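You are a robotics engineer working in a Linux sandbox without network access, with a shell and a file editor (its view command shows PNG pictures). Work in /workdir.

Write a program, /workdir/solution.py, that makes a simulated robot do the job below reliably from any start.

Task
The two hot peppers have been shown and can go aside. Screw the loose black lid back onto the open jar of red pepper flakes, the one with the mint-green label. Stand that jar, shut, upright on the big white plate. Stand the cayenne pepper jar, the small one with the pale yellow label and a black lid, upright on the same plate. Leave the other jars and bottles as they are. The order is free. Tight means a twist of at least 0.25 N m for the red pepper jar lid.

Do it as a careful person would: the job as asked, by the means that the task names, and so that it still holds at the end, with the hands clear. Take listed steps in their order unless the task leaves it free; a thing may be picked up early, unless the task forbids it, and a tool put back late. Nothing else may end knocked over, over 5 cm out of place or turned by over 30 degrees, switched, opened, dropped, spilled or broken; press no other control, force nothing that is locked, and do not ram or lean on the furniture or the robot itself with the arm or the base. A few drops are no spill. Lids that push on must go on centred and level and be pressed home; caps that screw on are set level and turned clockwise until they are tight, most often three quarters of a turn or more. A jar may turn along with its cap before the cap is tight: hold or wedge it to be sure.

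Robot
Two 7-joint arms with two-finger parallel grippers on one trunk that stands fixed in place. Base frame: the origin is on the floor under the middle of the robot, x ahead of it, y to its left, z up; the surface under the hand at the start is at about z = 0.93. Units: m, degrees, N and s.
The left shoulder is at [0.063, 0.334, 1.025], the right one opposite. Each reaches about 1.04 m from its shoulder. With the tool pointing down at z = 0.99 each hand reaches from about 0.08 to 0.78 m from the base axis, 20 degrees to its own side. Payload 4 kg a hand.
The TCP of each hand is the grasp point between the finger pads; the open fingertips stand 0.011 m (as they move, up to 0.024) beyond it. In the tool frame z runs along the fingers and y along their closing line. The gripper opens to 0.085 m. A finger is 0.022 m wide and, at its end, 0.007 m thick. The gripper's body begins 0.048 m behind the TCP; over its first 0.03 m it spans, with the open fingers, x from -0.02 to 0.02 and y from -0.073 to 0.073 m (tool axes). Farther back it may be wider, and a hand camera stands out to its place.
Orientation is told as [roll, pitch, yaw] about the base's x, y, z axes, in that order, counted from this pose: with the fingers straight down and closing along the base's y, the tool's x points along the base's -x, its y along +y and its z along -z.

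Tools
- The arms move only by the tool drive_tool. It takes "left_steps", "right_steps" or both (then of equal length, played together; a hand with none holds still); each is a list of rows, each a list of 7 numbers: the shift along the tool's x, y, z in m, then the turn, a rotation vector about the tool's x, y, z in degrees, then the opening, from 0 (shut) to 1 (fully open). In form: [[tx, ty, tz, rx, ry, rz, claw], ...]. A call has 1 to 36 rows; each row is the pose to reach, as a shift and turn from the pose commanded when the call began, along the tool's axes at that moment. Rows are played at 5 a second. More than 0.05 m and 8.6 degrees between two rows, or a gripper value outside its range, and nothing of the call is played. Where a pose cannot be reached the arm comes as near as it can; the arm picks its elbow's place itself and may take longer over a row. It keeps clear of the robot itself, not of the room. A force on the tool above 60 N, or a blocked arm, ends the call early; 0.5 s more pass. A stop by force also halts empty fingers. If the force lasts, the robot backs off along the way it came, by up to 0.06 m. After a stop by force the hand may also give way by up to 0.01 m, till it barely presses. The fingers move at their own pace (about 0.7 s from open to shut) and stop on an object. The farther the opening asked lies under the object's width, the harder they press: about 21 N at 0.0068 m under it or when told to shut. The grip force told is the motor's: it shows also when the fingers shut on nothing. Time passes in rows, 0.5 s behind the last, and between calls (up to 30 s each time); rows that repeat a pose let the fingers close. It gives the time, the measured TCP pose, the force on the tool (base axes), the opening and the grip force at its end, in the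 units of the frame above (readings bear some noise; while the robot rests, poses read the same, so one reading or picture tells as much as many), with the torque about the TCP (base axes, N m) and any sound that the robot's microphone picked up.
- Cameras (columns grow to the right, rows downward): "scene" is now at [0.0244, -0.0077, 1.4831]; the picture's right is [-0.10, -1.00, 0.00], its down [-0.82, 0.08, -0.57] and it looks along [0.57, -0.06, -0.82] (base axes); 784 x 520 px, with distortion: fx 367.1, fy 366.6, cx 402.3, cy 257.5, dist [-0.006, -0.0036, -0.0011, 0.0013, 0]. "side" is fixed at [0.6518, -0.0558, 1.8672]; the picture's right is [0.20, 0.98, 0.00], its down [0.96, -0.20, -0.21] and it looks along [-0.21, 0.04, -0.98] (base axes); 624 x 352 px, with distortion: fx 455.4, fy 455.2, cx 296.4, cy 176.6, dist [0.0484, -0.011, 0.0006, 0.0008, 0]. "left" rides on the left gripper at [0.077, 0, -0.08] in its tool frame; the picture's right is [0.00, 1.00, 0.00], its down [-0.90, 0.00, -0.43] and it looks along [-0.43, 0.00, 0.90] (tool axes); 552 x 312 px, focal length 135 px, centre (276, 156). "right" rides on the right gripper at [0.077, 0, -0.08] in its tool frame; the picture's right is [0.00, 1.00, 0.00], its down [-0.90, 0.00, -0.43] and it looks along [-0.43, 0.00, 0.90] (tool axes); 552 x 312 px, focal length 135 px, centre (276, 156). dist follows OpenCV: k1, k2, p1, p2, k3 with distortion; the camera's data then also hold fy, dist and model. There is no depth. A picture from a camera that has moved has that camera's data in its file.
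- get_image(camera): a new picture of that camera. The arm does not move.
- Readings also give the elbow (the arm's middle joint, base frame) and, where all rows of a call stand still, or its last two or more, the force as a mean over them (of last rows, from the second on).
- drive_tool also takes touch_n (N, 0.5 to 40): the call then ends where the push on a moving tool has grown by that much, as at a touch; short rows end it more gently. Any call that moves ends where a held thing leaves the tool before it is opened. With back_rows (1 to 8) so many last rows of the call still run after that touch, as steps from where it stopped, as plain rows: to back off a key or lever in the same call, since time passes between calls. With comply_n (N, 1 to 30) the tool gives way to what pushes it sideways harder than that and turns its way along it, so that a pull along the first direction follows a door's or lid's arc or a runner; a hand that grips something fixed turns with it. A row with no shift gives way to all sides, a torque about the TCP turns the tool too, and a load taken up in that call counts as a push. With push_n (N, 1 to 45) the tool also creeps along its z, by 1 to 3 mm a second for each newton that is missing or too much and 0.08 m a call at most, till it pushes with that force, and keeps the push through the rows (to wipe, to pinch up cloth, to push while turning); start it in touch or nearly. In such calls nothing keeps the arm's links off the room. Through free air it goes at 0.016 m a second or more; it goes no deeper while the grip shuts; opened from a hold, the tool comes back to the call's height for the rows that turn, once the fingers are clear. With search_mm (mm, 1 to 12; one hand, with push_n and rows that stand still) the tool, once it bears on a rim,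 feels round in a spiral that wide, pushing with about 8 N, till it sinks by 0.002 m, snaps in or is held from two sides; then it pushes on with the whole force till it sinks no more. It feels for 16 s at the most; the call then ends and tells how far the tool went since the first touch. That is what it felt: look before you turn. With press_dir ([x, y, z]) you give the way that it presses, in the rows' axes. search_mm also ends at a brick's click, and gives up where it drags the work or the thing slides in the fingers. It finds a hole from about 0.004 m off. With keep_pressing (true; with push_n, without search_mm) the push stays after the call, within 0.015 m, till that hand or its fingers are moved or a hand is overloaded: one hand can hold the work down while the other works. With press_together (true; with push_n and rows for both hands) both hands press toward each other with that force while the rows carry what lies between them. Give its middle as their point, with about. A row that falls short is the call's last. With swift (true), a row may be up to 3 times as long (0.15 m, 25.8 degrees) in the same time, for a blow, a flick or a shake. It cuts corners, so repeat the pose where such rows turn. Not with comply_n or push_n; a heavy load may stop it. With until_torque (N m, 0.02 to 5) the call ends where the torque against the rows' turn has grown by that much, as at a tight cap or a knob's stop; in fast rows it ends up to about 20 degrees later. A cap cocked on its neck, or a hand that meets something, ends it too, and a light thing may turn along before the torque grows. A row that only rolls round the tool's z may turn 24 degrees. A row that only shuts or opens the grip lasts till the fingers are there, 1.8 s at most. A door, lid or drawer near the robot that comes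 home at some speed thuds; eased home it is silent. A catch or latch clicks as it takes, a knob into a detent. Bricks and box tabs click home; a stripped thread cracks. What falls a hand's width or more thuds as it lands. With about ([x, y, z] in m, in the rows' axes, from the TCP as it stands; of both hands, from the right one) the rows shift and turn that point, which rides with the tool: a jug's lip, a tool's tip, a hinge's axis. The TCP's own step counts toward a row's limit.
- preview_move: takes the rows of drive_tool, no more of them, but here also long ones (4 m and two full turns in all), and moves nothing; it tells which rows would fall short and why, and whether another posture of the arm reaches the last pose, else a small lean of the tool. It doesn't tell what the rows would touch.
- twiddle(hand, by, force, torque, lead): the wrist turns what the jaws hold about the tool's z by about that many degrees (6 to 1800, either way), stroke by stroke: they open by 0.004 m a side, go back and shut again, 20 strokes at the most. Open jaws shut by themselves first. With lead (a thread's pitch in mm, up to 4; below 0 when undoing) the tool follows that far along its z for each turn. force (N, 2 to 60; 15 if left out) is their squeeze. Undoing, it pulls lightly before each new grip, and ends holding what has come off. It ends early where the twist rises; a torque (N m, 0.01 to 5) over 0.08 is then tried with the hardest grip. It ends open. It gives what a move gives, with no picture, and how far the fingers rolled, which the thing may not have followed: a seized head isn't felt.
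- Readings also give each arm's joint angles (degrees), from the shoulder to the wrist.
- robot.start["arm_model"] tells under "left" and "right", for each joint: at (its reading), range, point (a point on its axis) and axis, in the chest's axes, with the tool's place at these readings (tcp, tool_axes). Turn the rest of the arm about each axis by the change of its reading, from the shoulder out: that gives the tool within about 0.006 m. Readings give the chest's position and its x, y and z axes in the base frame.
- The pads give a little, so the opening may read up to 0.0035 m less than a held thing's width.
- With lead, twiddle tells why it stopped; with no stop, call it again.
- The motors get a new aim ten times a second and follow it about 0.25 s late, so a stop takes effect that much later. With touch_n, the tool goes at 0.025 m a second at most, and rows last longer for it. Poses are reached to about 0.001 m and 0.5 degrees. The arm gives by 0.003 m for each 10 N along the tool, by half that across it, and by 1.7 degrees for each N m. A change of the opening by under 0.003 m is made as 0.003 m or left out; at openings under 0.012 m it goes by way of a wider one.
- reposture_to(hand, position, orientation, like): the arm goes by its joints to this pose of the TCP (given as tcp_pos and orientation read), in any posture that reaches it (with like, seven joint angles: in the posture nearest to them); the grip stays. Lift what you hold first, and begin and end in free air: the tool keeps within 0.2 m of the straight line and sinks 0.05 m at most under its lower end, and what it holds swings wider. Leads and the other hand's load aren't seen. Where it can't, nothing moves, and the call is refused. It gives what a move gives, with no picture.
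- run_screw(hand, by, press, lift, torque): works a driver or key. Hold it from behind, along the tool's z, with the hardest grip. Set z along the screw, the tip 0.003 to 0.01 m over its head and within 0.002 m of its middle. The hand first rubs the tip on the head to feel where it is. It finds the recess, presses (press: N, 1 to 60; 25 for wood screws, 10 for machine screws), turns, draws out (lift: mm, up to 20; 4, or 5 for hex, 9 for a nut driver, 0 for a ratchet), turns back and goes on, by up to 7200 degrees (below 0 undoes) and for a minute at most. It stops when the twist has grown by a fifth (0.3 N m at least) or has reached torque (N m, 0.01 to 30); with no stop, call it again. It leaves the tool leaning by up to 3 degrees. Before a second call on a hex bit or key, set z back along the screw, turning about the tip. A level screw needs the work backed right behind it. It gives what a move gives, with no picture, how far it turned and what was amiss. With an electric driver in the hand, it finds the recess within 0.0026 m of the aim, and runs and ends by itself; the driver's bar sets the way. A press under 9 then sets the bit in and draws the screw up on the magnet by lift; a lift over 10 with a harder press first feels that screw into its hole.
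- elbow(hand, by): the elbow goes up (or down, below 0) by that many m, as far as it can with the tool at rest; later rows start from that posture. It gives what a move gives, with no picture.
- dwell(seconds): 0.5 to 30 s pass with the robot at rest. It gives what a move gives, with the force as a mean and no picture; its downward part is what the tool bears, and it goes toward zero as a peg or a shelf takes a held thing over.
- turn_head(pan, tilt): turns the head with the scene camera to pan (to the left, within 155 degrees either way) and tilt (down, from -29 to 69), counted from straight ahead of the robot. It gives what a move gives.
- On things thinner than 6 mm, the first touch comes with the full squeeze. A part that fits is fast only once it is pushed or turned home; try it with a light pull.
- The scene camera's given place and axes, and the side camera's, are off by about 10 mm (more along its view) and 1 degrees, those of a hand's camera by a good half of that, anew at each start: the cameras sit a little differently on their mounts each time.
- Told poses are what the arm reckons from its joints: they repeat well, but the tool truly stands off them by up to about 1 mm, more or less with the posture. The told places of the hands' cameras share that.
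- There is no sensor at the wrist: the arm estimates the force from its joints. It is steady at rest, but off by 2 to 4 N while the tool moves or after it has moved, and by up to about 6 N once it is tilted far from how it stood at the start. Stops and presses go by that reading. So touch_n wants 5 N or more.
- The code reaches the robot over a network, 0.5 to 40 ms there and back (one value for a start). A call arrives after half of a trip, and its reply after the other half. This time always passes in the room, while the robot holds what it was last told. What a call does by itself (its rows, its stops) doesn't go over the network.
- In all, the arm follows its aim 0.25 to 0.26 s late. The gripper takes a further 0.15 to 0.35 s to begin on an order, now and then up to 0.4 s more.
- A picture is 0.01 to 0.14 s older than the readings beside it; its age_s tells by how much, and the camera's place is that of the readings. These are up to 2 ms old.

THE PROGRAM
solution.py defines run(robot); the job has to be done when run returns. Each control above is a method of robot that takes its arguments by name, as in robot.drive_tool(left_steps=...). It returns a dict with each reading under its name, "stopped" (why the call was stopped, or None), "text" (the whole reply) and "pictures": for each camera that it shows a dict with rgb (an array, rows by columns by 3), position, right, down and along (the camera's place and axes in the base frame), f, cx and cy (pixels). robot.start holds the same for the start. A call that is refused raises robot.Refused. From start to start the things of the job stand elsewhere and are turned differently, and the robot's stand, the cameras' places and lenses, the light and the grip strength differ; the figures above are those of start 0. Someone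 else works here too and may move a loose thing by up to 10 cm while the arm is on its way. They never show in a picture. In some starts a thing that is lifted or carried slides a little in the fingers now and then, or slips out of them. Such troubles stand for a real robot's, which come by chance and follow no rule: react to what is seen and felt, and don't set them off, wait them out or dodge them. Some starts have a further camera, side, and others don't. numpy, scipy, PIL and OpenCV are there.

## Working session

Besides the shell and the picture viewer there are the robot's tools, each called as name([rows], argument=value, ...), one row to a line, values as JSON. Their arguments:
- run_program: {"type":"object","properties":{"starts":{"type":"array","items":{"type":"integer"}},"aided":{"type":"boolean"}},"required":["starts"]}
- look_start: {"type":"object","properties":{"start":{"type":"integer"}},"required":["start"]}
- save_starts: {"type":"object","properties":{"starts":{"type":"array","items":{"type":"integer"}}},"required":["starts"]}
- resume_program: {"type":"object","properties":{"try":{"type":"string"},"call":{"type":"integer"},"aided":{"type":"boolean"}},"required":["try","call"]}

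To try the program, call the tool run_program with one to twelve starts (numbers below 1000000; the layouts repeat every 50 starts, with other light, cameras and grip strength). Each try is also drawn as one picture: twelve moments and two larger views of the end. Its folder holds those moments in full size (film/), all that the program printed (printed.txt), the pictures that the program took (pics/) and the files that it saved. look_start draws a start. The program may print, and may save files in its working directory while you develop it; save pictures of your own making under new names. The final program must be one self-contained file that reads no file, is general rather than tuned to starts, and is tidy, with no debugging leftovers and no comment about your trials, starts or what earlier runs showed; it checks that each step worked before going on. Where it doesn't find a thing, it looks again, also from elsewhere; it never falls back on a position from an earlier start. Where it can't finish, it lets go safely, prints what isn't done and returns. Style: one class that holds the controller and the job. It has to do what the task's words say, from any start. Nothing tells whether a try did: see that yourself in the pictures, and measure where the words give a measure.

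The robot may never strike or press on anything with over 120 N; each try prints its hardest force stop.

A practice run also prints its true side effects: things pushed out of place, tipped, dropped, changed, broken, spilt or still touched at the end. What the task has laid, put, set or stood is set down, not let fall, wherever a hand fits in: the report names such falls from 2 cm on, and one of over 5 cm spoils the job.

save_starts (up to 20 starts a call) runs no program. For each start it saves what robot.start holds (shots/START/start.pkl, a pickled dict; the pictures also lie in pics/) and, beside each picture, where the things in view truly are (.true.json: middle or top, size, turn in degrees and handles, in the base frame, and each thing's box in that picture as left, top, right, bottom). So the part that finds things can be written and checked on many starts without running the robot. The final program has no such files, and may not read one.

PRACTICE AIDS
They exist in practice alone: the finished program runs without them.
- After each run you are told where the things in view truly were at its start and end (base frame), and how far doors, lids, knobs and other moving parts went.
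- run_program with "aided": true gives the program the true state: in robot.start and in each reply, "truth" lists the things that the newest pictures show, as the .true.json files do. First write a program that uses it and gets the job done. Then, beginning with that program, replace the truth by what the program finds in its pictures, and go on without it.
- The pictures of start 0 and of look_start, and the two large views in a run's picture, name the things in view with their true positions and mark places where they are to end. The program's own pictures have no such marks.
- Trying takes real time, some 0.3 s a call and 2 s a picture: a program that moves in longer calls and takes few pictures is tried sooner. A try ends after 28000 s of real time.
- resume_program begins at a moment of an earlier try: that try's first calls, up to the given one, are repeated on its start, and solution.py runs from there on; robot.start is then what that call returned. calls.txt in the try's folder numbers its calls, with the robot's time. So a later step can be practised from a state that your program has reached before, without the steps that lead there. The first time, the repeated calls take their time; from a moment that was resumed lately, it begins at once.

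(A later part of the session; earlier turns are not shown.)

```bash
        spots = self.good_spots(thing, room, rate)
        dbg('shift', self.reading['time'], thing.name, np.c_[spots[0][:, :2], spots[1]].round(2).tolist() if len(spots[0]) else None)  #dbg
        return self.bring(thing, lambda: spots, limit)

    # ------------------------------------------------------------ the lid

    def feel_lid(self):
        """Find out with the shut fingertips whether the lid lies with its top or its hollow upward."""
        cost, hand, grip = min(((*self.best_lid_grip(hand, self.lid.foot, self.heights(self.lid, hand), 0), hand)
                                for hand in HANDS), key=lambda choice: choice[0])[::1][0:1] + (None, None)
        return False

    def seat_lid(self, hand):
        """Lower the held lid onto the jar's neck, feeling for it if it meets the rim."""
        hold = self.held[hand][1]
        seat = setting_down(hold, [self.pepper.foot + LID_SEATED * UP], [self.pose(hand)[3]])[0]
        for _ in range(3):
            self.move(hand, shifted(seat, 0.016 * UP))
            self.settle(hand, shifted(seat, 0.016 * UP))
            dbg('  hover', self.pose(hand), 'jar', self.pepper.foot, hold.foot); self.look(hand, OTHER[hand])  #dbg
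            if not self.lower(hand, shifted(seat, 0.008 * UP), 0.016) or not self.gripping(hand):
                break
            dbg('  touch', self.pose(hand), self.reading[hand + '_contact_force'])  #dbg
            if self.pose(hand)[2] > seat[2] + 0.003:
                self.drive({hand: np.array([self.pose(hand)] * 2)}, push_n=8, search_mm=6)
                dbg('  search', self.pose(hand))  #dbg
            if self.pose(hand)[2] < seat[2] + 0.003 and self.gripping(hand):
                return
            self.move(hand, np.r_[self.pose(hand)[:2], seat[2] + 0.016, seat[3:]])
        raise RuntimeError("the lid did not go onto the neck")

    def twist(self, hand):
        """The torque about the vertical that the resting hand feels."""
        self.reading = self.robot.dwell(seconds=0.5)
        return self.reading[hand + "_wrist_torque"][2]

    def screw(self, hand, heading):
        """Turn the seated lid clockwise, stroke by stroke, till it resists with the twist asked for."""
        tcp, axes = self.frame(hand)
        middle = tcp + axes @ self.held[hand][1].foot
        turned, resisted = 0, False
        for _ in range(10):
            start = self.pose(hand)
            end = np.r_[start[:3], heading - STROKE, 0, 0]
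            if resisted:
                idle, twist = self.twist(hand), 0
                while twist < TWIST_ASKED and self.pose(hand)[3] > end[3]:
                    self.move(hand, self.pose(hand) - (0, 0, 0, 2.5 if twist > 0.2 else 5, 0, 0))
                    twist = self.twist(hand) - idle
                    dbg('   creep', self.pose(hand), round(twist, 2), self.reading[OTHER[hand] + '_wrist_torque'][2])  #dbg
                self.set_opening(hand, OPENING)
                twist += idle - self.twist(hand)
                dbg('  twist', round(twist, 2), turned)  #dbg
                if twist > TWIST_ENOUGH:
                    return
                resisted = False
            else:
                resisted = not self.slide(hand, end, 0.016 if turned < 150 else 0.011, push_n=5, until_torque=0.3)
            turned += start[3] - self.pose(hand)[3]
            dbg('  stroke', self.reading['time'], self.pose(hand), round(turned), resisted, self.reading[hand + '_wrist_torque'][2])  #dbg
            self.set_opening(hand, OPENING)
            height = self.pepper.foot[2] + LID_SEATED + LID_GRIP - 0.003 * min(1, turned / 270)
            again = np.r_[middle[:2], height, heading + STROKE, 0, 0]
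            self.move(hand, again, FAST)
            self.settle(hand, again)
            self.set_opening(hand, 0)
            if not self.gripping(hand):
                raise RuntimeError("the lid is gone from the jar")
        raise RuntimeError("the lid does not get tight")

    def cap(self, holder, grip):
        """Hold the jar with one hand while the other fetches the lid and screws it on."""
        hand, heading = OTHER[holder], grip[3]
        self.take(holder, self.pepper, grip)
        over = np.r_[self.pepper.foot + (LID_SEATED + LID_GRIP) * UP, heading, 0, 0]
        if self.lid_on:
            self.set_opening(hand, OPENING)
            self.travel(hand, shifted(over, 0.04 * UP))
            self.move(hand, over)
            self.set_opening(hand, 0)
            self.lid.foot = self.pepper.foot + LID_SEATED * UP
            self.held[hand] = self.lid, hold_of(self.lid, *self.frame(hand))
        else:
            self.take(hand, self.lid, self.best_lid_grip(hand, self.lid.foot, self.heights(self.lid, hand), heading)[1])
            self.lid_up = None
            routes = self.routes(hand, shifted(over, 0.016 * UP), self.heights(self.lid, hand), self.held[hand][1])
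            if self.carry(hand, [path for _, path in routes]) is None:
                raise RuntimeError("the lid has shifted in the fingers")
            self.seat_lid(hand)
            self.lid_on = True
        self.screw(hand, heading)
        self.tight = True
        self.pepper.looks = [MINT_LABEL, LID_ON_JAR]
        self.release(hand)
        self.withdraw(hand)
        self.release(holder)
        self.withdraw(holder, self.pepper)
        return True

    def shut_jar(self, limit):
        """Do the next thing toward shutting the jar; False if there is no way within the limit of cost."""
        if self.pepper.foot is None or self.lid.foot is None and not self.lid_on:
            return False
        if not self.lid_on and not self.lid_up:
            return self.right_lid()
        standing = upright(self.pepper) and self.pepper.foot[2] < COUNTER + PLATE_FLOOR + 0.002
        cost, holder, grip = self.best_capping(self.pepper.foot) if standing else (np.inf, None, None)
        dbg('capping', self.reading['time'], round(cost, 2), holder, grip)  #dbg
        if cost > 0.9 and self.shift(self.pepper, 0.05, lambda spot: self.best_capping(spot)[0], min(limit, cost)):
            return True
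        if holder is None:
            return False
        if not self.lid_on:
            joints = self.weigh(holder, grip[None], self.heights(self.pepper))[1]
            crowded = stamp_arm(self.heights(self.lid), grip, forward(self.arms[holder], joints)[2][0])

            def rate(spot):
                return self.best_lid_grip(OTHER[holder], spot, crowded, grip[3])[0] + apart(spot, self.pepper.foot)

            if not np.isfinite(rate(self.lid.foot)):
                return self.shift(self.lid, 0.05, rate)
        return self.cap(holder, grip)

    # ------------------------------------------------------------ the job

    def left_to_do(self):
        return ([] if self.tight else ["screwing the lid onto the red pepper jar"]) + [
            f"standing the {jar.name} on the plate" for jar in (self.pepper, self.cayenne) if not self.served(jar)]

    def serve(self, jar):
        """Stand a jar on the plate; False if it is there already, or if there is no way."""
        if jar.foot is None or self.plate.foot is None or self.served(jar):
            return False
        dbg('serve', self.reading['time'], jar.name)  #dbg
        return self.bring(jar, lambda: self.plate_spots(jar))

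    def advance(self):
        """Do the next step; False if none can be done. The cayenne jar goes early if it may be in the way."""
        if self.tight:
            return self.serve(self.pepper) or self.serve(self.cayenne)
        return self.shut_jar(2.0) or self.serve(self.cayenne) or self.shut_jar(np.inf)

    def let_go(self):
        """Set down what the hands still bear, open them and take them to their rests."""
        for hand in sorted(HANDS, key=lambda hand: -self.pose(hand)[2]):
            thing, hold = self.held.get(hand, (None, None))
            tcp, axes = self.frame(hand)
            if thing is not None:
                thing.foot = tcp + axes @ hold.foot
                borne = thing.foot[2] < self.ground(thing.foot) + 0.002 or thing is self.lid and self.lid_on
                if self.gripping(hand) and not borne:
                    try:
                        self.deliver(hand, lambda: [part[:20] for part in self.free_spots(thing, 0.04)])
                    except RuntimeError:
                        self.lower(hand, np.r_[self.pose(hand)[:2], COUNTER + LID_GRIP, self.pose(hand)[3:]], 0)
                thing.foot[2] = self.ground(thing.foot)
            if apart(self.pose(hand), self.rest(hand)) > 0.01:
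                self.release(hand)
                self.withdraw(hand)

    def take_stock(self, thoroughly):
        """Make sure where the things are, by a new survey if a look from the rests does not tell."""
        views = self.look("scene", *HANDS)
        if thoroughly or not all([thing.foot is not None and self.confirm(thing, views) for thing in self.loose_things()]):
            self.survey(self.sweep({hand: self.rest(hand) for hand in HANDS}))

    def run(self):
        first_views = [self.view(hand, self.robot.start["pictures"][hand]) for hand in HANDS]
        self.reading = self.robot.turn_head(pan=0, tilt=44)
        self.survey(first_views + self.sweep(self.unfold()))
        stuck = 0
        for _ in range(24):
            try:
                if self.left_to_do() and self.advance():
                    stuck = 0
                    continue
                done = not self.left_to_do()
                stuck += not done
                if stuck > 2:
                    break
                self.take_stock(thoroughly=not done)
                if not self.left_to_do():
                    break
            except RuntimeError as trouble:
                dbg('TROUBLE', self.reading['time'], trouble)  #dbg
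                self.let_go()
                self.take_stock(thoroughly=False)
        for task in self.left_to_do():
            print("Not done:", task)


def run(robot):
    PepperJob(robot).run()
E
python3 - <<'E'
s=open('/workdir/src/c_find.py').read()
s=s.replace('''def likely_cells''','''def refine_lying(views, looks, foot, axis):
    """The best place and direction of a lying jar near given ones, and their fit."""
    middle, heading = foot + axis * np.mean(LABEL), np.degrees(np.arctan2(axis[1], axis[0]))
    axes = level(heading + np.arange(-12, 13, 3))
    found = [refine(views, looks, middle - axis * np.mean(LABEL), axis) for axis in axes]
    best = np.argmax([fit for _, fit in found])
    return found[best][0], axes[best], found[best][1]


def likely_cells''')
open('/workdir/src/c_find.py','w').write(s)
s=open('/workdir/src/e_job.py').read()
a=s.index('    def feel_lid');b=s.index('    def seat_lid')
s=s[:a]+'''    def best_probe(self, foot):
        """The cost, pose and hand for reaching from above to a lid that lies at `foot`."""
        choices = [(*self.best_lid_grip(hand, foot, self.heights(self.lid, hand), 0), hand) for hand in HANDS]
        return min(choices, key=lambda choice: choice[0])

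    def feel_lid(self, hand, grip):
        """Find out with the shut fingertips whether the lid lies with its top or its hollow upward."""
        grip = self.approach(hand, self.lid, grip)
        top = np.r_[grip[:2], self.lid.foot[2] + LID_HEIGHT + tip_reach(0), grip[3:]]
        self.move(hand, shifted(top, 0.015 * UP))
        self.set_opening(hand, 0)
        self.lid_up = self.lower(hand, top, 0.008)
        dbg('  felt', self.lid_up, self.pose(hand), top)  #dbg
        self.move(hand, shifted(top, 0.02 * UP))
        self.set_opening(hand, OPENING)
        self.withdraw(hand)

    def flip_lid(self, hand, heading):
        """Turn the lid over in two quarter turns, standing it on its edge between them."""
        def about(middle, height, tilt, grip):
            """The pose at this tilt with the lid's middle at that height, the lid held as by `grip`."""
            pose = np.r_[middle[:2], middle[2] + height, heading, tilt, 0]
            offset = (middle + LID_HEIGHT / 2 * UP - grip[:3]) @ tool_axes(grip)
            return shifted(pose, -tool_axes(pose) @ offset)

        self.take(hand, self.lid, lid_pose(self.lid.foot, heading, FLIP_TILTS[0]))
        self.lid_up = None
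        foot, tilts = self.lid.foot, np.linspace(*FLIP_TILTS, 10)
        first, second = (lid_pose(foot, heading, tilt) for tilt in FLIP_TILTS)
        for grip, height in ((first, LID_RADIUS), (second, LID_HEIGHT / 2)):
            if grip is second:
                self.move(hand, [about(foot, LID_RADIUS, tilt, grip) for tilt in tilts[::-1]])
                self.set_opening(hand, 0)
            self.move(hand, [about(foot, LID_RADIUS + LIFT, tilt, grip) for tilt in tilts])
            if not self.gripping(hand):
                raise RuntimeError("the lid slipped while it was turned over")
            self.lower(hand, about(foot, height, tilts[-1], grip), 0.004)
            self.set_opening(hand, 2 * LID_RADIUS + 0.007)
        self.release(hand)
        self.withdraw(hand, self.lid)

    def right_lid(self):
        """Do the next thing toward a lid that is known to lie top up; False if there is no way."""
        if self.lid_up is None:
            cost, grip, hand = self.best_probe(self.lid.foot)
            if not np.isfinite(cost):
                return self.shift(self.lid, 0.06, lambda spot: self.best_probe(spot)[0])
            self.feel_lid(hand, grip)
        else:
            cost, hand, heading = self.best_flip(self.lid.foot)
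            if not np.isfinite(cost):
                return self.shift(self.lid, 0.07, lambda spot: self.best_flip(spot)[0])
            self.flip_lid(hand, heading)
        return True

'''+s[b:]
open('/workdir/src/e_job.py','w').write(s)
E
cat > build.sh <<'E'
#!/bin/sh
# ./build.sh dev [extra.py] | final
cd /workdir
if [ "$1" = final ]; then cat src/*.py | grep -v '#dbg$' > solution.py; else cat src/*.py $2 dev/rec.py > solution.py; fi
python3 -m py_compile solution.py && wc -l solution.py
E
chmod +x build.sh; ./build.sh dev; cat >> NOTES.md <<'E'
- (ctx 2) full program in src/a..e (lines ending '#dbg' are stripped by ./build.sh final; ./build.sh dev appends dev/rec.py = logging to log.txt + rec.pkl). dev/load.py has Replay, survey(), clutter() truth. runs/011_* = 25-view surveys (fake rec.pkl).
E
```

```text
1486 solution.py
```

```bash
cd /workdir && wc -l src/*.py && cat build.sh && cat dev/rec.py && cat dev/load.py
```

```text
  171 src/a_base.py
  189 src/b_view.py
  135 src/c_find.py
  127 src/d_plan.py
  829 src/e_job.py
 1451 total
#!/bin/sh
# ./build.sh dev [extra.py] | final
cd /workdir
if [ "$1" = final ]; then cat src/*.py | grep -v '#dbg$' > solution.py; else cat src/*.py $2 dev/rec.py > solution.py; fi
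python3 -m py_compile solution.py && wc -l solution.py


# ======== development harness
import pickle as _pk, time as _tm, traceback as _tb
_LOG = None
def dbg(*a):
    global _LOG
    if _LOG is None: _LOG = open('log.txt', 'w')
    np.set_printoptions(precision=4, suppress=True, linewidth=200)
    print(*a, file=_LOG, flush=True)
class _Rec:
    def __init__(s, r):
        s.r = r; s.start = r.start; s.Refused = r.Refused; s.calls = []
    def __getattr__(s, name):
        def call(**kw):
            try: out = getattr(s.r, name)(**kw)
            except s.Refused as e:
                s.calls.append((name, kw, str(e))); dbg('   REFUSED', name, e); raise
            o = dict(out)
            o['pictures'] = {c: dict(p, rgb=None) for c, p in (out.get('pictures') or {}).items()}
            s.calls.append((name, kw, o))
            if name != 'get_image':
                ex = [l for l in out['text'].split('\n') if not l.startswith(('left_', 'right_', 'chest', 'head', 'time', 'left joints', 'right joints'))]
                if ex: dbg('   ! call', len(s.calls), out.get('time'), str(ex)[:260])
            return out
        return call
_run = run
def run(robot):
    r = _Rec(robot); t = _tm.process_time()
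    try: _run(r)
    except Exception:
        dbg(_tb.format_exc()); print('CRASH', _tb.format_exc()[-300:])
    dbg('cpu', round(_tm.process_time() - t), 'calls', len(r.calls))
    if type(robot).__name__ != 'Replay':
        _pk.dump(dict(start={k: v for k, v in robot.start.items() if k != 'pictures'}, calls=r.calls), open('rec.pkl', 'wb'))
import pickle,json,glob,sys,time,os
import numpy as np,cv2
np.set_printoptions(precision=3,suppress=True,linewidth=170)
def src(*names):
    g={}
    for n in sorted(glob.glob('/workdir/src/*.py')):
        if not names or os.path.basename(n)[0] in names: exec(compile(open(n).read(),n,'exec'),g)
    return g
def truth(s):
    T={}
    for f in glob.glob(f'/workdir/shots/{s%50}/pics/*.true.json'):
        for t in json.load(open(f))['things']: T[t['name']]=t
    return T
def covers(g,state,arms):
    from scipy.spatial.transform import Rotation
    C=[]
    for h in ('left','right'):
        R=Rotation.from_euler('xyz',state[h+'_orientation'],degrees=True).as_matrix()@g['FINGERS_DOWN']
        C+=[(h,k,p.reshape(-1,3)@R.T+state[h+'_tcp_pos']) for k,p in enumerate(g['hand_parts'](state[h+'_width']))]
        P=g['forward'](arms[h],np.radians([state[h+'_joint angles']]))[2][0];cube=g['combine'](*[(-.045,.045)]*3)
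        C+=[(h,20,np.r_[P[a]+cube,P[b]+cube]) for a,b in ((1,3),(3,5),(5,6))]
    return C
def views(g,run,skip=()):
    d=pickle.load(open(f'/workdir/runs/{run}/data.pkl','rb'))
    arms={h:g['make_arm'](d['start']['arm_model'][h],np.array(d['start']['chest position'])) for h in ('left','right')}
    M={c:np.zeros(6) for c in ('left','right','scene')}
    V=[g['make_view'](v['cam'],v,M[v['cam']],[c for h,k,c in covers(g,v['state'],arms) if h!=v['cam'] or k<7]) for i,v in enumerate(d['views']) if v['cam']!='side' and i not in skip]
    return V,M,d
class Replay:
    replay=1
    class Refused(Exception): pass
    class End(BaseException): pass
    def __init__(s,run,strict=False):
        d=pickle.load(open(f'/workdir/runs/{run}/rec.pkl','rb'));s.start=d['start'];s.calls=d['calls'];s.i=0;s.run=run
    def __getattr__(s,name):
        def call(**kw):
            if s.i>=len(s.calls): raise s.End()
            n,k,o=s.calls[s.i];s.i+=1
            if n!=name or k.get('camera')!=kw.get('camera'): print('DIVERGED',s.i,n,name); raise s.End()
            if isinstance(o,str): raise s.Refused(o)
            return dict(o,pictures={c:dict(p,rgb=cv2.imread(f'/workdir/runs/{s.run}/pics/{s.i:03d}_{c}.png')[...,::-1]) for c,p in o['pictures'].items()})
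        return call
CLUT=[(0.372,-0.144,.03,.277),(0.322,-0.211,.03,.27),(0.312,-0.041,.035,.21),(0.453,-0.086,.036,.122),(0.459,-0.009,.028,.27),(0.464,0.054,.025,.27),(0.428,0.167,.024,.105),(0.392,0.216,.022,.115),(0.522,0.215,.025,.125),(0.522,0.15,.024,.105),(0.412,0.321,.024,.12),(0.515,0.354,.024,.114),(0.523,0.29,.025,.165),(0.337,0.26,.024,.11),(0.593,0.215,.028,.074),(0.5,-0.159,.02,.075),(0.47,-0.159,.02,.075),(0.53,-0.159,.02,.075)]
def clutter(s):
    T=truth(s);C=np.array(CLUT)
    if s%50 not in (9,44):
        salt=T['seasoned salt jar cap']['centre'][:2] if 'seasoned salt jar cap' in T else (0.657,-0.165)
        C[:,:2]=np.array(salt)+[0.593,0.215]-C[:,:2]
    return C
def survey(g,run,fresh=False):
    r=Replay(run);J=g['PepperJob'](r)
    import itertools
    V=[]
    for n,k,o in r.calls[:41]:
        if n=='get_image':
            r.i=[c[2] is o for c in r.calls].index(True);V.append(J.picture(k['camera']))
            if len(V)==25:break
        else:J.reading=o
    f=f'/tmp/cal_{run}.pkl'
    if os.path.exists(f) and not fresh:
        for c,m in pickle.load(open(f,'rb')).items():J.mounts[c][:]=m
    else:
        g['calibrate'](V,J.mounts);pickle.dump(J.mounts,open(f,'wb'))
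    for v in V:g['mask_robot'](v,3)
    return J,V
def runs(n): return sorted(os.path.basename(x) for x in glob.glob(f'/workdir/runs/{n}_*'))
def num(run): return int(run.split('start')[1])
```

```bash
cd /workdir && cat src/a_base.py src/b_view.py
```

```text
"""Cap the red pepper jar, then stand it and the cayenne jar on the plate.

The hand cameras survey the counter for a height map and for the things of the job. Then one loop
looks at how matters stand and does the next step that is missing, so a thing that has slipped or
has been moved is simply found and taken up again.

A pose is (x, y, z, heading, tilt, roll): the fingers lean from straight down toward the heading by
the tilt, and at roll 0 they close level, with the camera on top. Units are m, degrees and N.
"""
import itertools
from types import SimpleNamespace

import cv2
import numpy as np
from scipy import ndimage, optimize
from scipy.spatial.transform import Rotation

HANDS = ("left", "right")
SIDE = {"left": 1, "right": -1}
OTHER = {"left": "right", "right": "left"}
UP = np.array([0.0, 0.0, 1.0])
FINGERS_DOWN = np.diag([-1.0, 1.0, -1.0])
FULL_OPENING = 0.085

# Heights of things count from what they stand on.
COUNTER = 0.93
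TALLEST = 0.29
JAR_RADIUS, JAR_HEIGHT, SHUT_HEIGHT, LABEL = 0.024, 0.103, 0.107, (0.014, 0.079)
LID_RADIUS, LID_HEIGHT = 0.0245, 0.016
PLATE_RADIUS, PLATE_HEIGHT, PLATE_FLOOR, PLATE_WELL = 0.134, 0.025, 0.009, 0.07

# The mapped part of the room, with its cell sizes for texture and for heights.
CORNER = np.array([0.15, -0.75])
EXTENT = np.array([1.0, 1.5])
FINE, CELL = 0.0025, 0.005


# ---------------------------------------------------------------- geometry

def unit(vectors):
    return vectors / (np.linalg.norm(vectors, axis=-1, keepdims=True) + 1e-12)


def level(heading):
    """Level unit vectors toward these headings."""
    angle = np.radians(heading)
    return np.stack([np.cos(angle), np.sin(angle), np.zeros_like(angle)], -1)


def tool_axes(poses):
    """The tool's axes, as columns, at these poses."""
    poses = np.asarray(poses, float)
    ahead = level(poses[..., 3])
    tilt, roll = np.radians(poses[..., 4:5]), np.radians(poses[..., 5:6])
    x, z = np.cos(tilt) * ahead + np.sin(tilt) * UP, np.sin(tilt) * ahead - np.cos(tilt) * UP
    y = np.cross(z, x)
    return np.stack([np.cos(roll) * x + np.sin(roll) * y, np.cos(roll) * y - np.sin(roll) * x, z], -1)


def grid(step):
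    """Points on the counter's plane all over the mapped area, indexed by x and y."""
    x, y = (CORNER[i] + step * (np.arange(round(EXTENT[i] / step)) + 0.5) for i in (0, 1))
    x, y = np.meshgrid(x, y, indexing="ij")
    return np.stack([x, y, np.full_like(x, COUNTER)], -1).astype(np.float32)


def lookup(field, points):
    """Values of a map of cells under these points."""
    i = np.clip(((points[..., 0] - CORNER[0]) / CELL).astype(np.int32), 0, field.shape[0] - 1)
    j = np.clip(((points[..., 1] - CORNER[1]) / CELL).astype(np.int32), 0, field.shape[1] - 1)
    return field[i, j]


def disc(radius):
    """Round structuring element, its radius given in cells."""
    n = int(radius + 0.01)
    return (np.hypot(*np.mgrid[-n:n + 1, -n:n + 1]) <= radius + 0.01).astype(np.uint8)


def combine(*ranges):
    """All combinations of the given values, one to a row."""
    return np.array(list(itertools.product(*ranges)), float)


def tip_reach(width):
    """How far the fingertips stand beyond the TCP at an opening."""
    return np.sqrt(0.057 ** 2 - (width / 2 - 0.005) ** 2) - 0.032


def hand_parts(width):
    """The hand as blocks of eight corners in the tool frame: fingers, palm, then the rest."""
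    def block(x, y, z, end_y=None):
        return np.array([[[(a, b, c) for a in x] for b in span] for c, span in zip(z, (y, end_y or y))])

    gap, tip = width / 2, tip_reach(width)
    rim = 0.058 + 0.36 * gap
    finger = [block((-0.011, 0.011), (gap, gap + 0.008), (tip, tip - 0.038)),
              block((-0.015, 0.015), (gap, gap + 0.016), (tip - 0.033, tip - 0.05), (gap, gap + 0.032)),
              block((-0.02, 0.02), (gap, gap + 0.032), (tip - 0.047, -0.085), (0.008, rim))]
    return finger + [part * (1, -1, 1) for part in finger] + [
        block((-0.02, 0.02), (-0.03, 0.03), (-0.052, -0.085)),
        block((-0.02, 0.02), (-rim, rim), (-0.085, -0.11), (-0.04, 0.04)),
        block((-0.036, 0.036), (-0.036, 0.036), (-0.09, -0.27)),
        block((-0.053, -0.03), (-0.016, 0.016), (-0.085, -0.135)),
        block((0.035, 0.097), (-0.014, 0.014), (-0.075, -0.125)),
        block((0.035, 0.075), (-0.046, 0.046), (-0.138, -0.18))]


def hand_points(width, spacing=0.016):
    """Points all over the hand's surface, in the tool frame."""
    points = []
    for part in hand_parts(width):
        for axis in range(3):
            low, high = np.split(part, 2, axis)
            count = int(np.linalg.norm(high - low, axis=-1).max() / spacing) + 2
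            part = np.concatenate([low + (high - low) * k for k in np.linspace(0, 1, count)], axis)
        outer = np.ones(part.shape[:3], bool)
        outer[1:-1, 1:-1, 1:-1] = False
        points.append(part[outer])
    return np.concatenate(points)


# ---------------------------------------------------------------- the arms

def make_arm(model, chest):
    """An arm's joints in the base frame, from the robot's own description."""
    axes = unit(np.array(model["axis"], float))
    return SimpleNamespace(
        zero=np.radians(model["at"]), limits=np.radians(model["range"]), axes=axes,
        skews=np.array([np.cross(np.eye(3), axis) for axis in axes]),
        pivots=np.array(model["point"]) + chest, tcp=np.array(model["tcp"]) + chest,
        tool=Rotation.from_matrix(np.array(model["tool_axes"]).T).as_matrix())


def forward(arm, joints):
    """TCP, tool axes, joint places and joint axes for each row of joint angles."""
    frame, shift = np.eye(3)[None], np.zeros((len(joints), 3))
    pivots, axes = np.zeros((2, len(joints), 7, 3))
    for k, (pivot, skew) in enumerate(zip(arm.pivots, arm.skews)):
        pivots[:, k], axes[:, k] = frame @ pivot + shift, frame @ arm.axes[k]
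        angle = (joints[:, k] - arm.zero[k])[:, None, None]
        frame = frame @ (np.eye(3) + np.sin(angle) * skew + (1 - np.cos(angle)) * (skew @ skew))
        shift = pivots[:, k] - frame @ pivot
    return frame @ arm.tcp + shift, frame @ arm.tool, pivots, axes


def follow(arm, joints, paths, rounds=2):
    """How the arm would follow each path: joints, joint places and shortfall at every pose."""
    joints = np.array(np.broadcast_to(joints, (len(paths), 7)))
    wanted = tool_axes(paths)
    trace = []
    for k in range(paths.shape[1]):
        for _ in range(rounds + 1):
            reached = joints
            tcp, tool, pivots, axes = forward(arm, joints)
            twist = np.cross(tool, wanted[:, k], axis=1).sum(-1) / 2
            error = np.c_[paths[:, k, :3] - tcp, 0.3 * twist]
            rates = np.concatenate([np.cross(axes, tcp[:, None] - pivots), 0.3 * axes], -1)
            damped = rates.transpose(0, 2, 1) @ rates + 1e-4 * np.eye(6)
            step = (rates @ np.linalg.solve(damped, error[..., None]))[..., 0]
            step /= np.maximum(1, np.abs(step).max(1, keepdims=True) / 0.3)
            joints = np.clip(joints + step, *arm.limits.T)
        trace.append((reached, pivots, np.linalg.norm(error, axis=1)))
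    return [np.stack(column, 1) for column in zip(*trace)]


def link_points(pivots):
    """Points along the middle of upper arm, forearm and wrist."""
    shares = np.linspace(0, 1, 7)[:, None]
    return np.concatenate([pivots[..., [a], :] * (1 - shares) + pivots[..., [b], :] * shares
                           for a, b in ((1, 3), (3, 5), (5, 6))], -2)


# ---------------------------------------------------------------- pictures

def make_view(camera, picture, mount, covers):
    """A picture with its camera. `mount` is the camera's shift and turn off its told place,
    and `covers` are the corners of the robot's parts that may hide something."""
    return SimpleNamespace(
        camera=camera, mount=mount, covers=covers, rgb=np.asarray(picture["rgb"], np.float32),
        told_place=np.asarray(picture["position"], float), dist=picture.get("dist"),
        told_axes=np.array([picture[key] for key in ("right", "down", "along")], float).T,
        focal=np.array([picture["f"], picture.get("fy", picture["f"])]),
        centre=np.array([picture["cx"], picture["cy"]]) - 0.5)


def seat_camera(view):
    """Work out the camera's true place and axes from its mount."""
    view.place = view.told_place + view.told_axes @ view.mount[:3]
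    view.axes = view.told_axes @ Rotation.from_rotvec(view.mount[3:]).as_matrix()


def project(view, points):
    """Pixels of points; those behind the camera land far outside the picture."""
    local = (points - view.place).astype(np.float32) @ view.axes.astype(np.float32)
    depth = np.maximum(local[..., 2], 1e-4)
    x, y = local[..., 0] / depth, local[..., 1] / depth
    if view.dist is not None:
        k1, k2, p1, p2, k3 = map(float, view.dist)
        x, y = np.clip(x, -2, 2), np.clip(y, -2, 2)
        r = x * x + y * y
        x, y = (x * k + 2 * p1 * x * y + p2 * (r + 2 * x * x),
                y * k + 2 * p2 * x * y + p1 * (r + 2 * y * y))
    return np.stack([x, y], -1) * view.focal + view.centre


def on_counter(view, pixels):
    """Where the rays through these pixels meet the counter's plane."""
    flat = (pixels - view.centre) / view.focal
    if view.dist is not None:
        flat = cv2.undistortPoints(flat[:, None], np.eye(3), np.asarray(view.dist, float))[:, 0]
    rays = np.c_[flat, np.ones(len(flat))] @ view.axes.T
    return view.place + rays * ((COUNTER - view.place[2]) / rays[:, 2])[:, None]


def read(image, pixels):
    """An image's values at these pixels; zero outside it."""
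    flat = np.clip(pixels, -9, 9999).astype(np.float32).reshape(-1, 2)
    block = np.pad(flat, ((0, 256 - len(flat) % 256), (0, 0))).reshape(-1, 256, 2)
    values = cv2.remap(image, block, None, cv2.INTER_LINEAR).reshape((-1,) + image.shape[2:])
    return values[:len(flat)].reshape(pixels.shape[:-1] + image.shape[2:])


def mask_robot(view, border):
    """Mark as clear all of the picture that the robot does not cover."""
    seat_camera(view)
    view.clear = np.ones(view.rgb.shape[:2], np.float32)
    for corners in view.covers:
        corners = corners[(corners - view.place) @ view.axes[:, 2] > 0.008]
        if len(corners):
            hull = cv2.convexHull(project(view, corners).round().astype(np.int32))
            cv2.fillConvexPoly(view.clear, hull, 0)
            cv2.polylines(view.clear, [hull], True, 0, 2 * border + 1)


def plan_view(view):
    """The picture laid onto the counter: its colours, its fine texture, and where they are of use."""
    points = grid(FINE)
    pixels = project(view, points)
    depth = (points - view.place) @ view.axes[:, 2]
    sharp = depth ** 2 / (view.place[2] - COUNTER) / view.focal[0] < 0.011
    rgb = cv2.GaussianBlur(read(view.rgb, pixels), (0, 0), 0.9)
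    grey = np.log(rgb.mean(2) + 25)
    return SimpleNamespace(rgb=rgb, texture=grey - cv2.GaussianBlur(grey, (0, 0), 4),
                           seen=sharp & (read(view.clear, pixels) > 0.99))


def match_speckles(plans, reach, half=14):
    """Patches of the counter that two views share: both views and the place in each."""
    points, margin, pairs = grid(FINE), half + reach, []
    for i, j in itertools.product(*(range(margin, n - margin, 24) for n in points.shape[:2])):
        wide = np.s_[i - margin:i + margin + 1, j - margin:j + margin + 1]
        patch = np.s_[i - half:i + half + 1, j - half:j + half + 1]
        seeing = [k for k, plan in enumerate(plans) if plan.seen[patch].all()]
        for a, b in zip(seeing, np.roll(seeing, 1 + (i + j) // 24 % max(1, len(seeing) - 1))):
            fit = cv2.matchTemplate(plans[b].texture[wide], plans[a].texture[patch], cv2.TM_CCOEFF_NORMED)
            u, v = np.unravel_index(fit.argmax(), fit.shape)
            if a != b and fit[u, v] > 0.65 and 0 < min(u, v) and max(u, v) < 2 * reach:
                du, dv = ((m[0] - m[2]) / (2 * (m[0] - 2 * m[1] + m[2]) - 1e-9)
                          for m in (fit[u - 1:u + 2, v], fit[u, v - 1:v + 2]))
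                found = points[i, j] + FINE * np.r_[u - reach + du, v - reach + dv, 0]
                pairs.append(((a, b), (points[i, j], found)))
    return pairs


def calibrate(views, mounts):
    """Adjust the cameras' mounts till the counter's speckles coincide in all views."""
    names = sorted(mounts)
    spread = np.concatenate([np.repeat((0.012, 0.018) if name == "scene" else (0.006, 0.01), 3)
                             for name in names])
    for reach in (12, 3):
        for view in views:
            mask_robot(view, 6)
        pairs = match_speckles([plan_view(view) for view in views], reach)
        if len(pairs) < 50:
            return False
        owners, spots = np.array([pair[0] for pair in pairs]), np.array([pair[1] for pair in pairs])
        pixels = [project(view, spots[owners == k]) for k, view in enumerate(views)]

        def misfit(values):
            for name, mount in zip(names, (values * spread).reshape(-1, 6)):
                mounts[name][:] = mount
            for k, view in enumerate(views):
                seat_camera(view)
                if len(pixels[k]):
                    spots[owners == k] = on_counter(view, pixels[k])
            return np.r_[(spots[:, 0, :2] - spots[:, 1, :2]).ravel() / 0.001, values]

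        first = np.concatenate([mounts[name] for name in names]) / spread
        misfit(optimize.least_squares(misfit, first, loss="soft_l1", max_nfev=25).x)
    return True


def tints(colours):
    """How far red exceeds green and green exceeds blue, the counter's colour being (1, 1, 1)."""
    size = colours.mean(-1) + 0.25
    return (colours[..., 0] - colours[..., 1]) / size, (colours[..., 1] - colours[..., 2]) / size


def bare_counter(views):
    """For each view, where it shows the bare counter: grey speckles that other views agree on.
    Also gives the counter's colour in each view."""
    def smooth(image):
        return cv2.GaussianBlur(image, (0, 0), 2.5)

    plans = [plan_view(view) for view in views]
    means = [smooth(plan.texture) for plan in plans]
    spreads = [np.sqrt(smooth(plan.texture ** 2) - mean ** 2 + 0.015 ** 2) for plan, mean in zip(plans, means)]
    alike = {}
    for a, b in itertools.combinations(range(len(views)), 2):
        if np.linalg.norm(views[a].place - views[b].place) > 0.08:
            shared = smooth(plans[a].texture * plans[b].texture) - means[a] * means[b]
            alike[a, b] = np.packbits(shared > 0.72 * spreads[a] * spreads[b], axis=1)

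    def agreed(usable):
        votes = np.zeros((len(views),) + usable[0].shape, np.uint8)
        for (a, b), same in alike.items():
            both = np.unpackbits(same, axis=1) & usable[a] & usable[b]
            votes[a] += both
            votes[b] += both
        return [cv2.morphologyEx(np.uint8(vote >= 2), cv2.MORPH_OPEN, disc(2)) > 0 for vote in votes]

    rough = agreed([plan.seen for plan in plans])
    whites = [np.median(plan.rgb[bare] if bare.any() else plan.rgb[plan.seen], 0)
              for plan, bare in zip(plans, rough)]
    greys = [np.abs(np.array(tints(plan.rgb / white)) + 0.005).max(0) < 0.06
             for plan, white in zip(plans, whites)]
    return agreed([plan.seen & grey for plan, grey in zip(plans, greys)]), whites


def carve(views, bares):
    """The counter's outline and the height of all that stands on it.

    Wherever no view shows the counter something may stand, as high as no line of sight to the
    bare counter passes through it."""
    sightings = np.sum(bares, 0)
    labels, _ = ndimage.label(sightings >= 3)
    sizes = np.bincount(labels.ravel())
    main = (labels > 0) & (sizes[labels] > 3000)
    outline = np.zeros(main.shape, np.uint8)
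    cv2.fillConvexPoly(outline, cv2.convexHull(cv2.findNonZero(np.uint8(main))), 1)
    hidden = cv2.morphologyEx(np.uint8(sightings < 2) & outline, cv2.MORPH_OPEN, disc(3))
    inland = hidden & cv2.erode(outline, disc(14), borderValue=0)
    hidden = cv2.morphologyEx(hidden & cv2.dilate(inland, disc(14)), cv2.MORPH_CLOSE, disc(3))
    outline, hidden = outline[::2, ::2] > 0, hidden[::2, ::2] | hidden[1::2, 1::2] > 0
    levels = np.arange(0, TALLEST, 0.005)
    points = grid(CELL)[hidden][:, None] + levels[:, None] * UP
    through = np.zeros(points.shape[:2], int)
    for view, bare in zip(views, bares):
        stretch = (view.place[2] - COUNTER) / (view.place[2] - COUNTER - levels)
        landing = view.place[:2] + (points[..., :2] - view.place[:2]) * stretch[:, None]
        core = cv2.erode(np.float32(bare), disc(1))
        through += read(core, ((landing - CORNER) / FINE - 0.5)[..., ::-1]) > 0.5
    solid = ndimage.binary_opening(through == 0, np.ones((1, 2)))
    gaps = np.cumsum(~solid, 1) - np.maximum.accumulate(np.cumsum(~solid, 1) * solid, 1)
    solid &= np.maximum.accumulate(gaps, 1) * 0.005 < 0.09
    height = np.zeros(hidden.shape, np.float32)
    height[hidden] = np.maximum((solid * (levels + 0.005)).max(1), 0.02)
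    return outline, height
```

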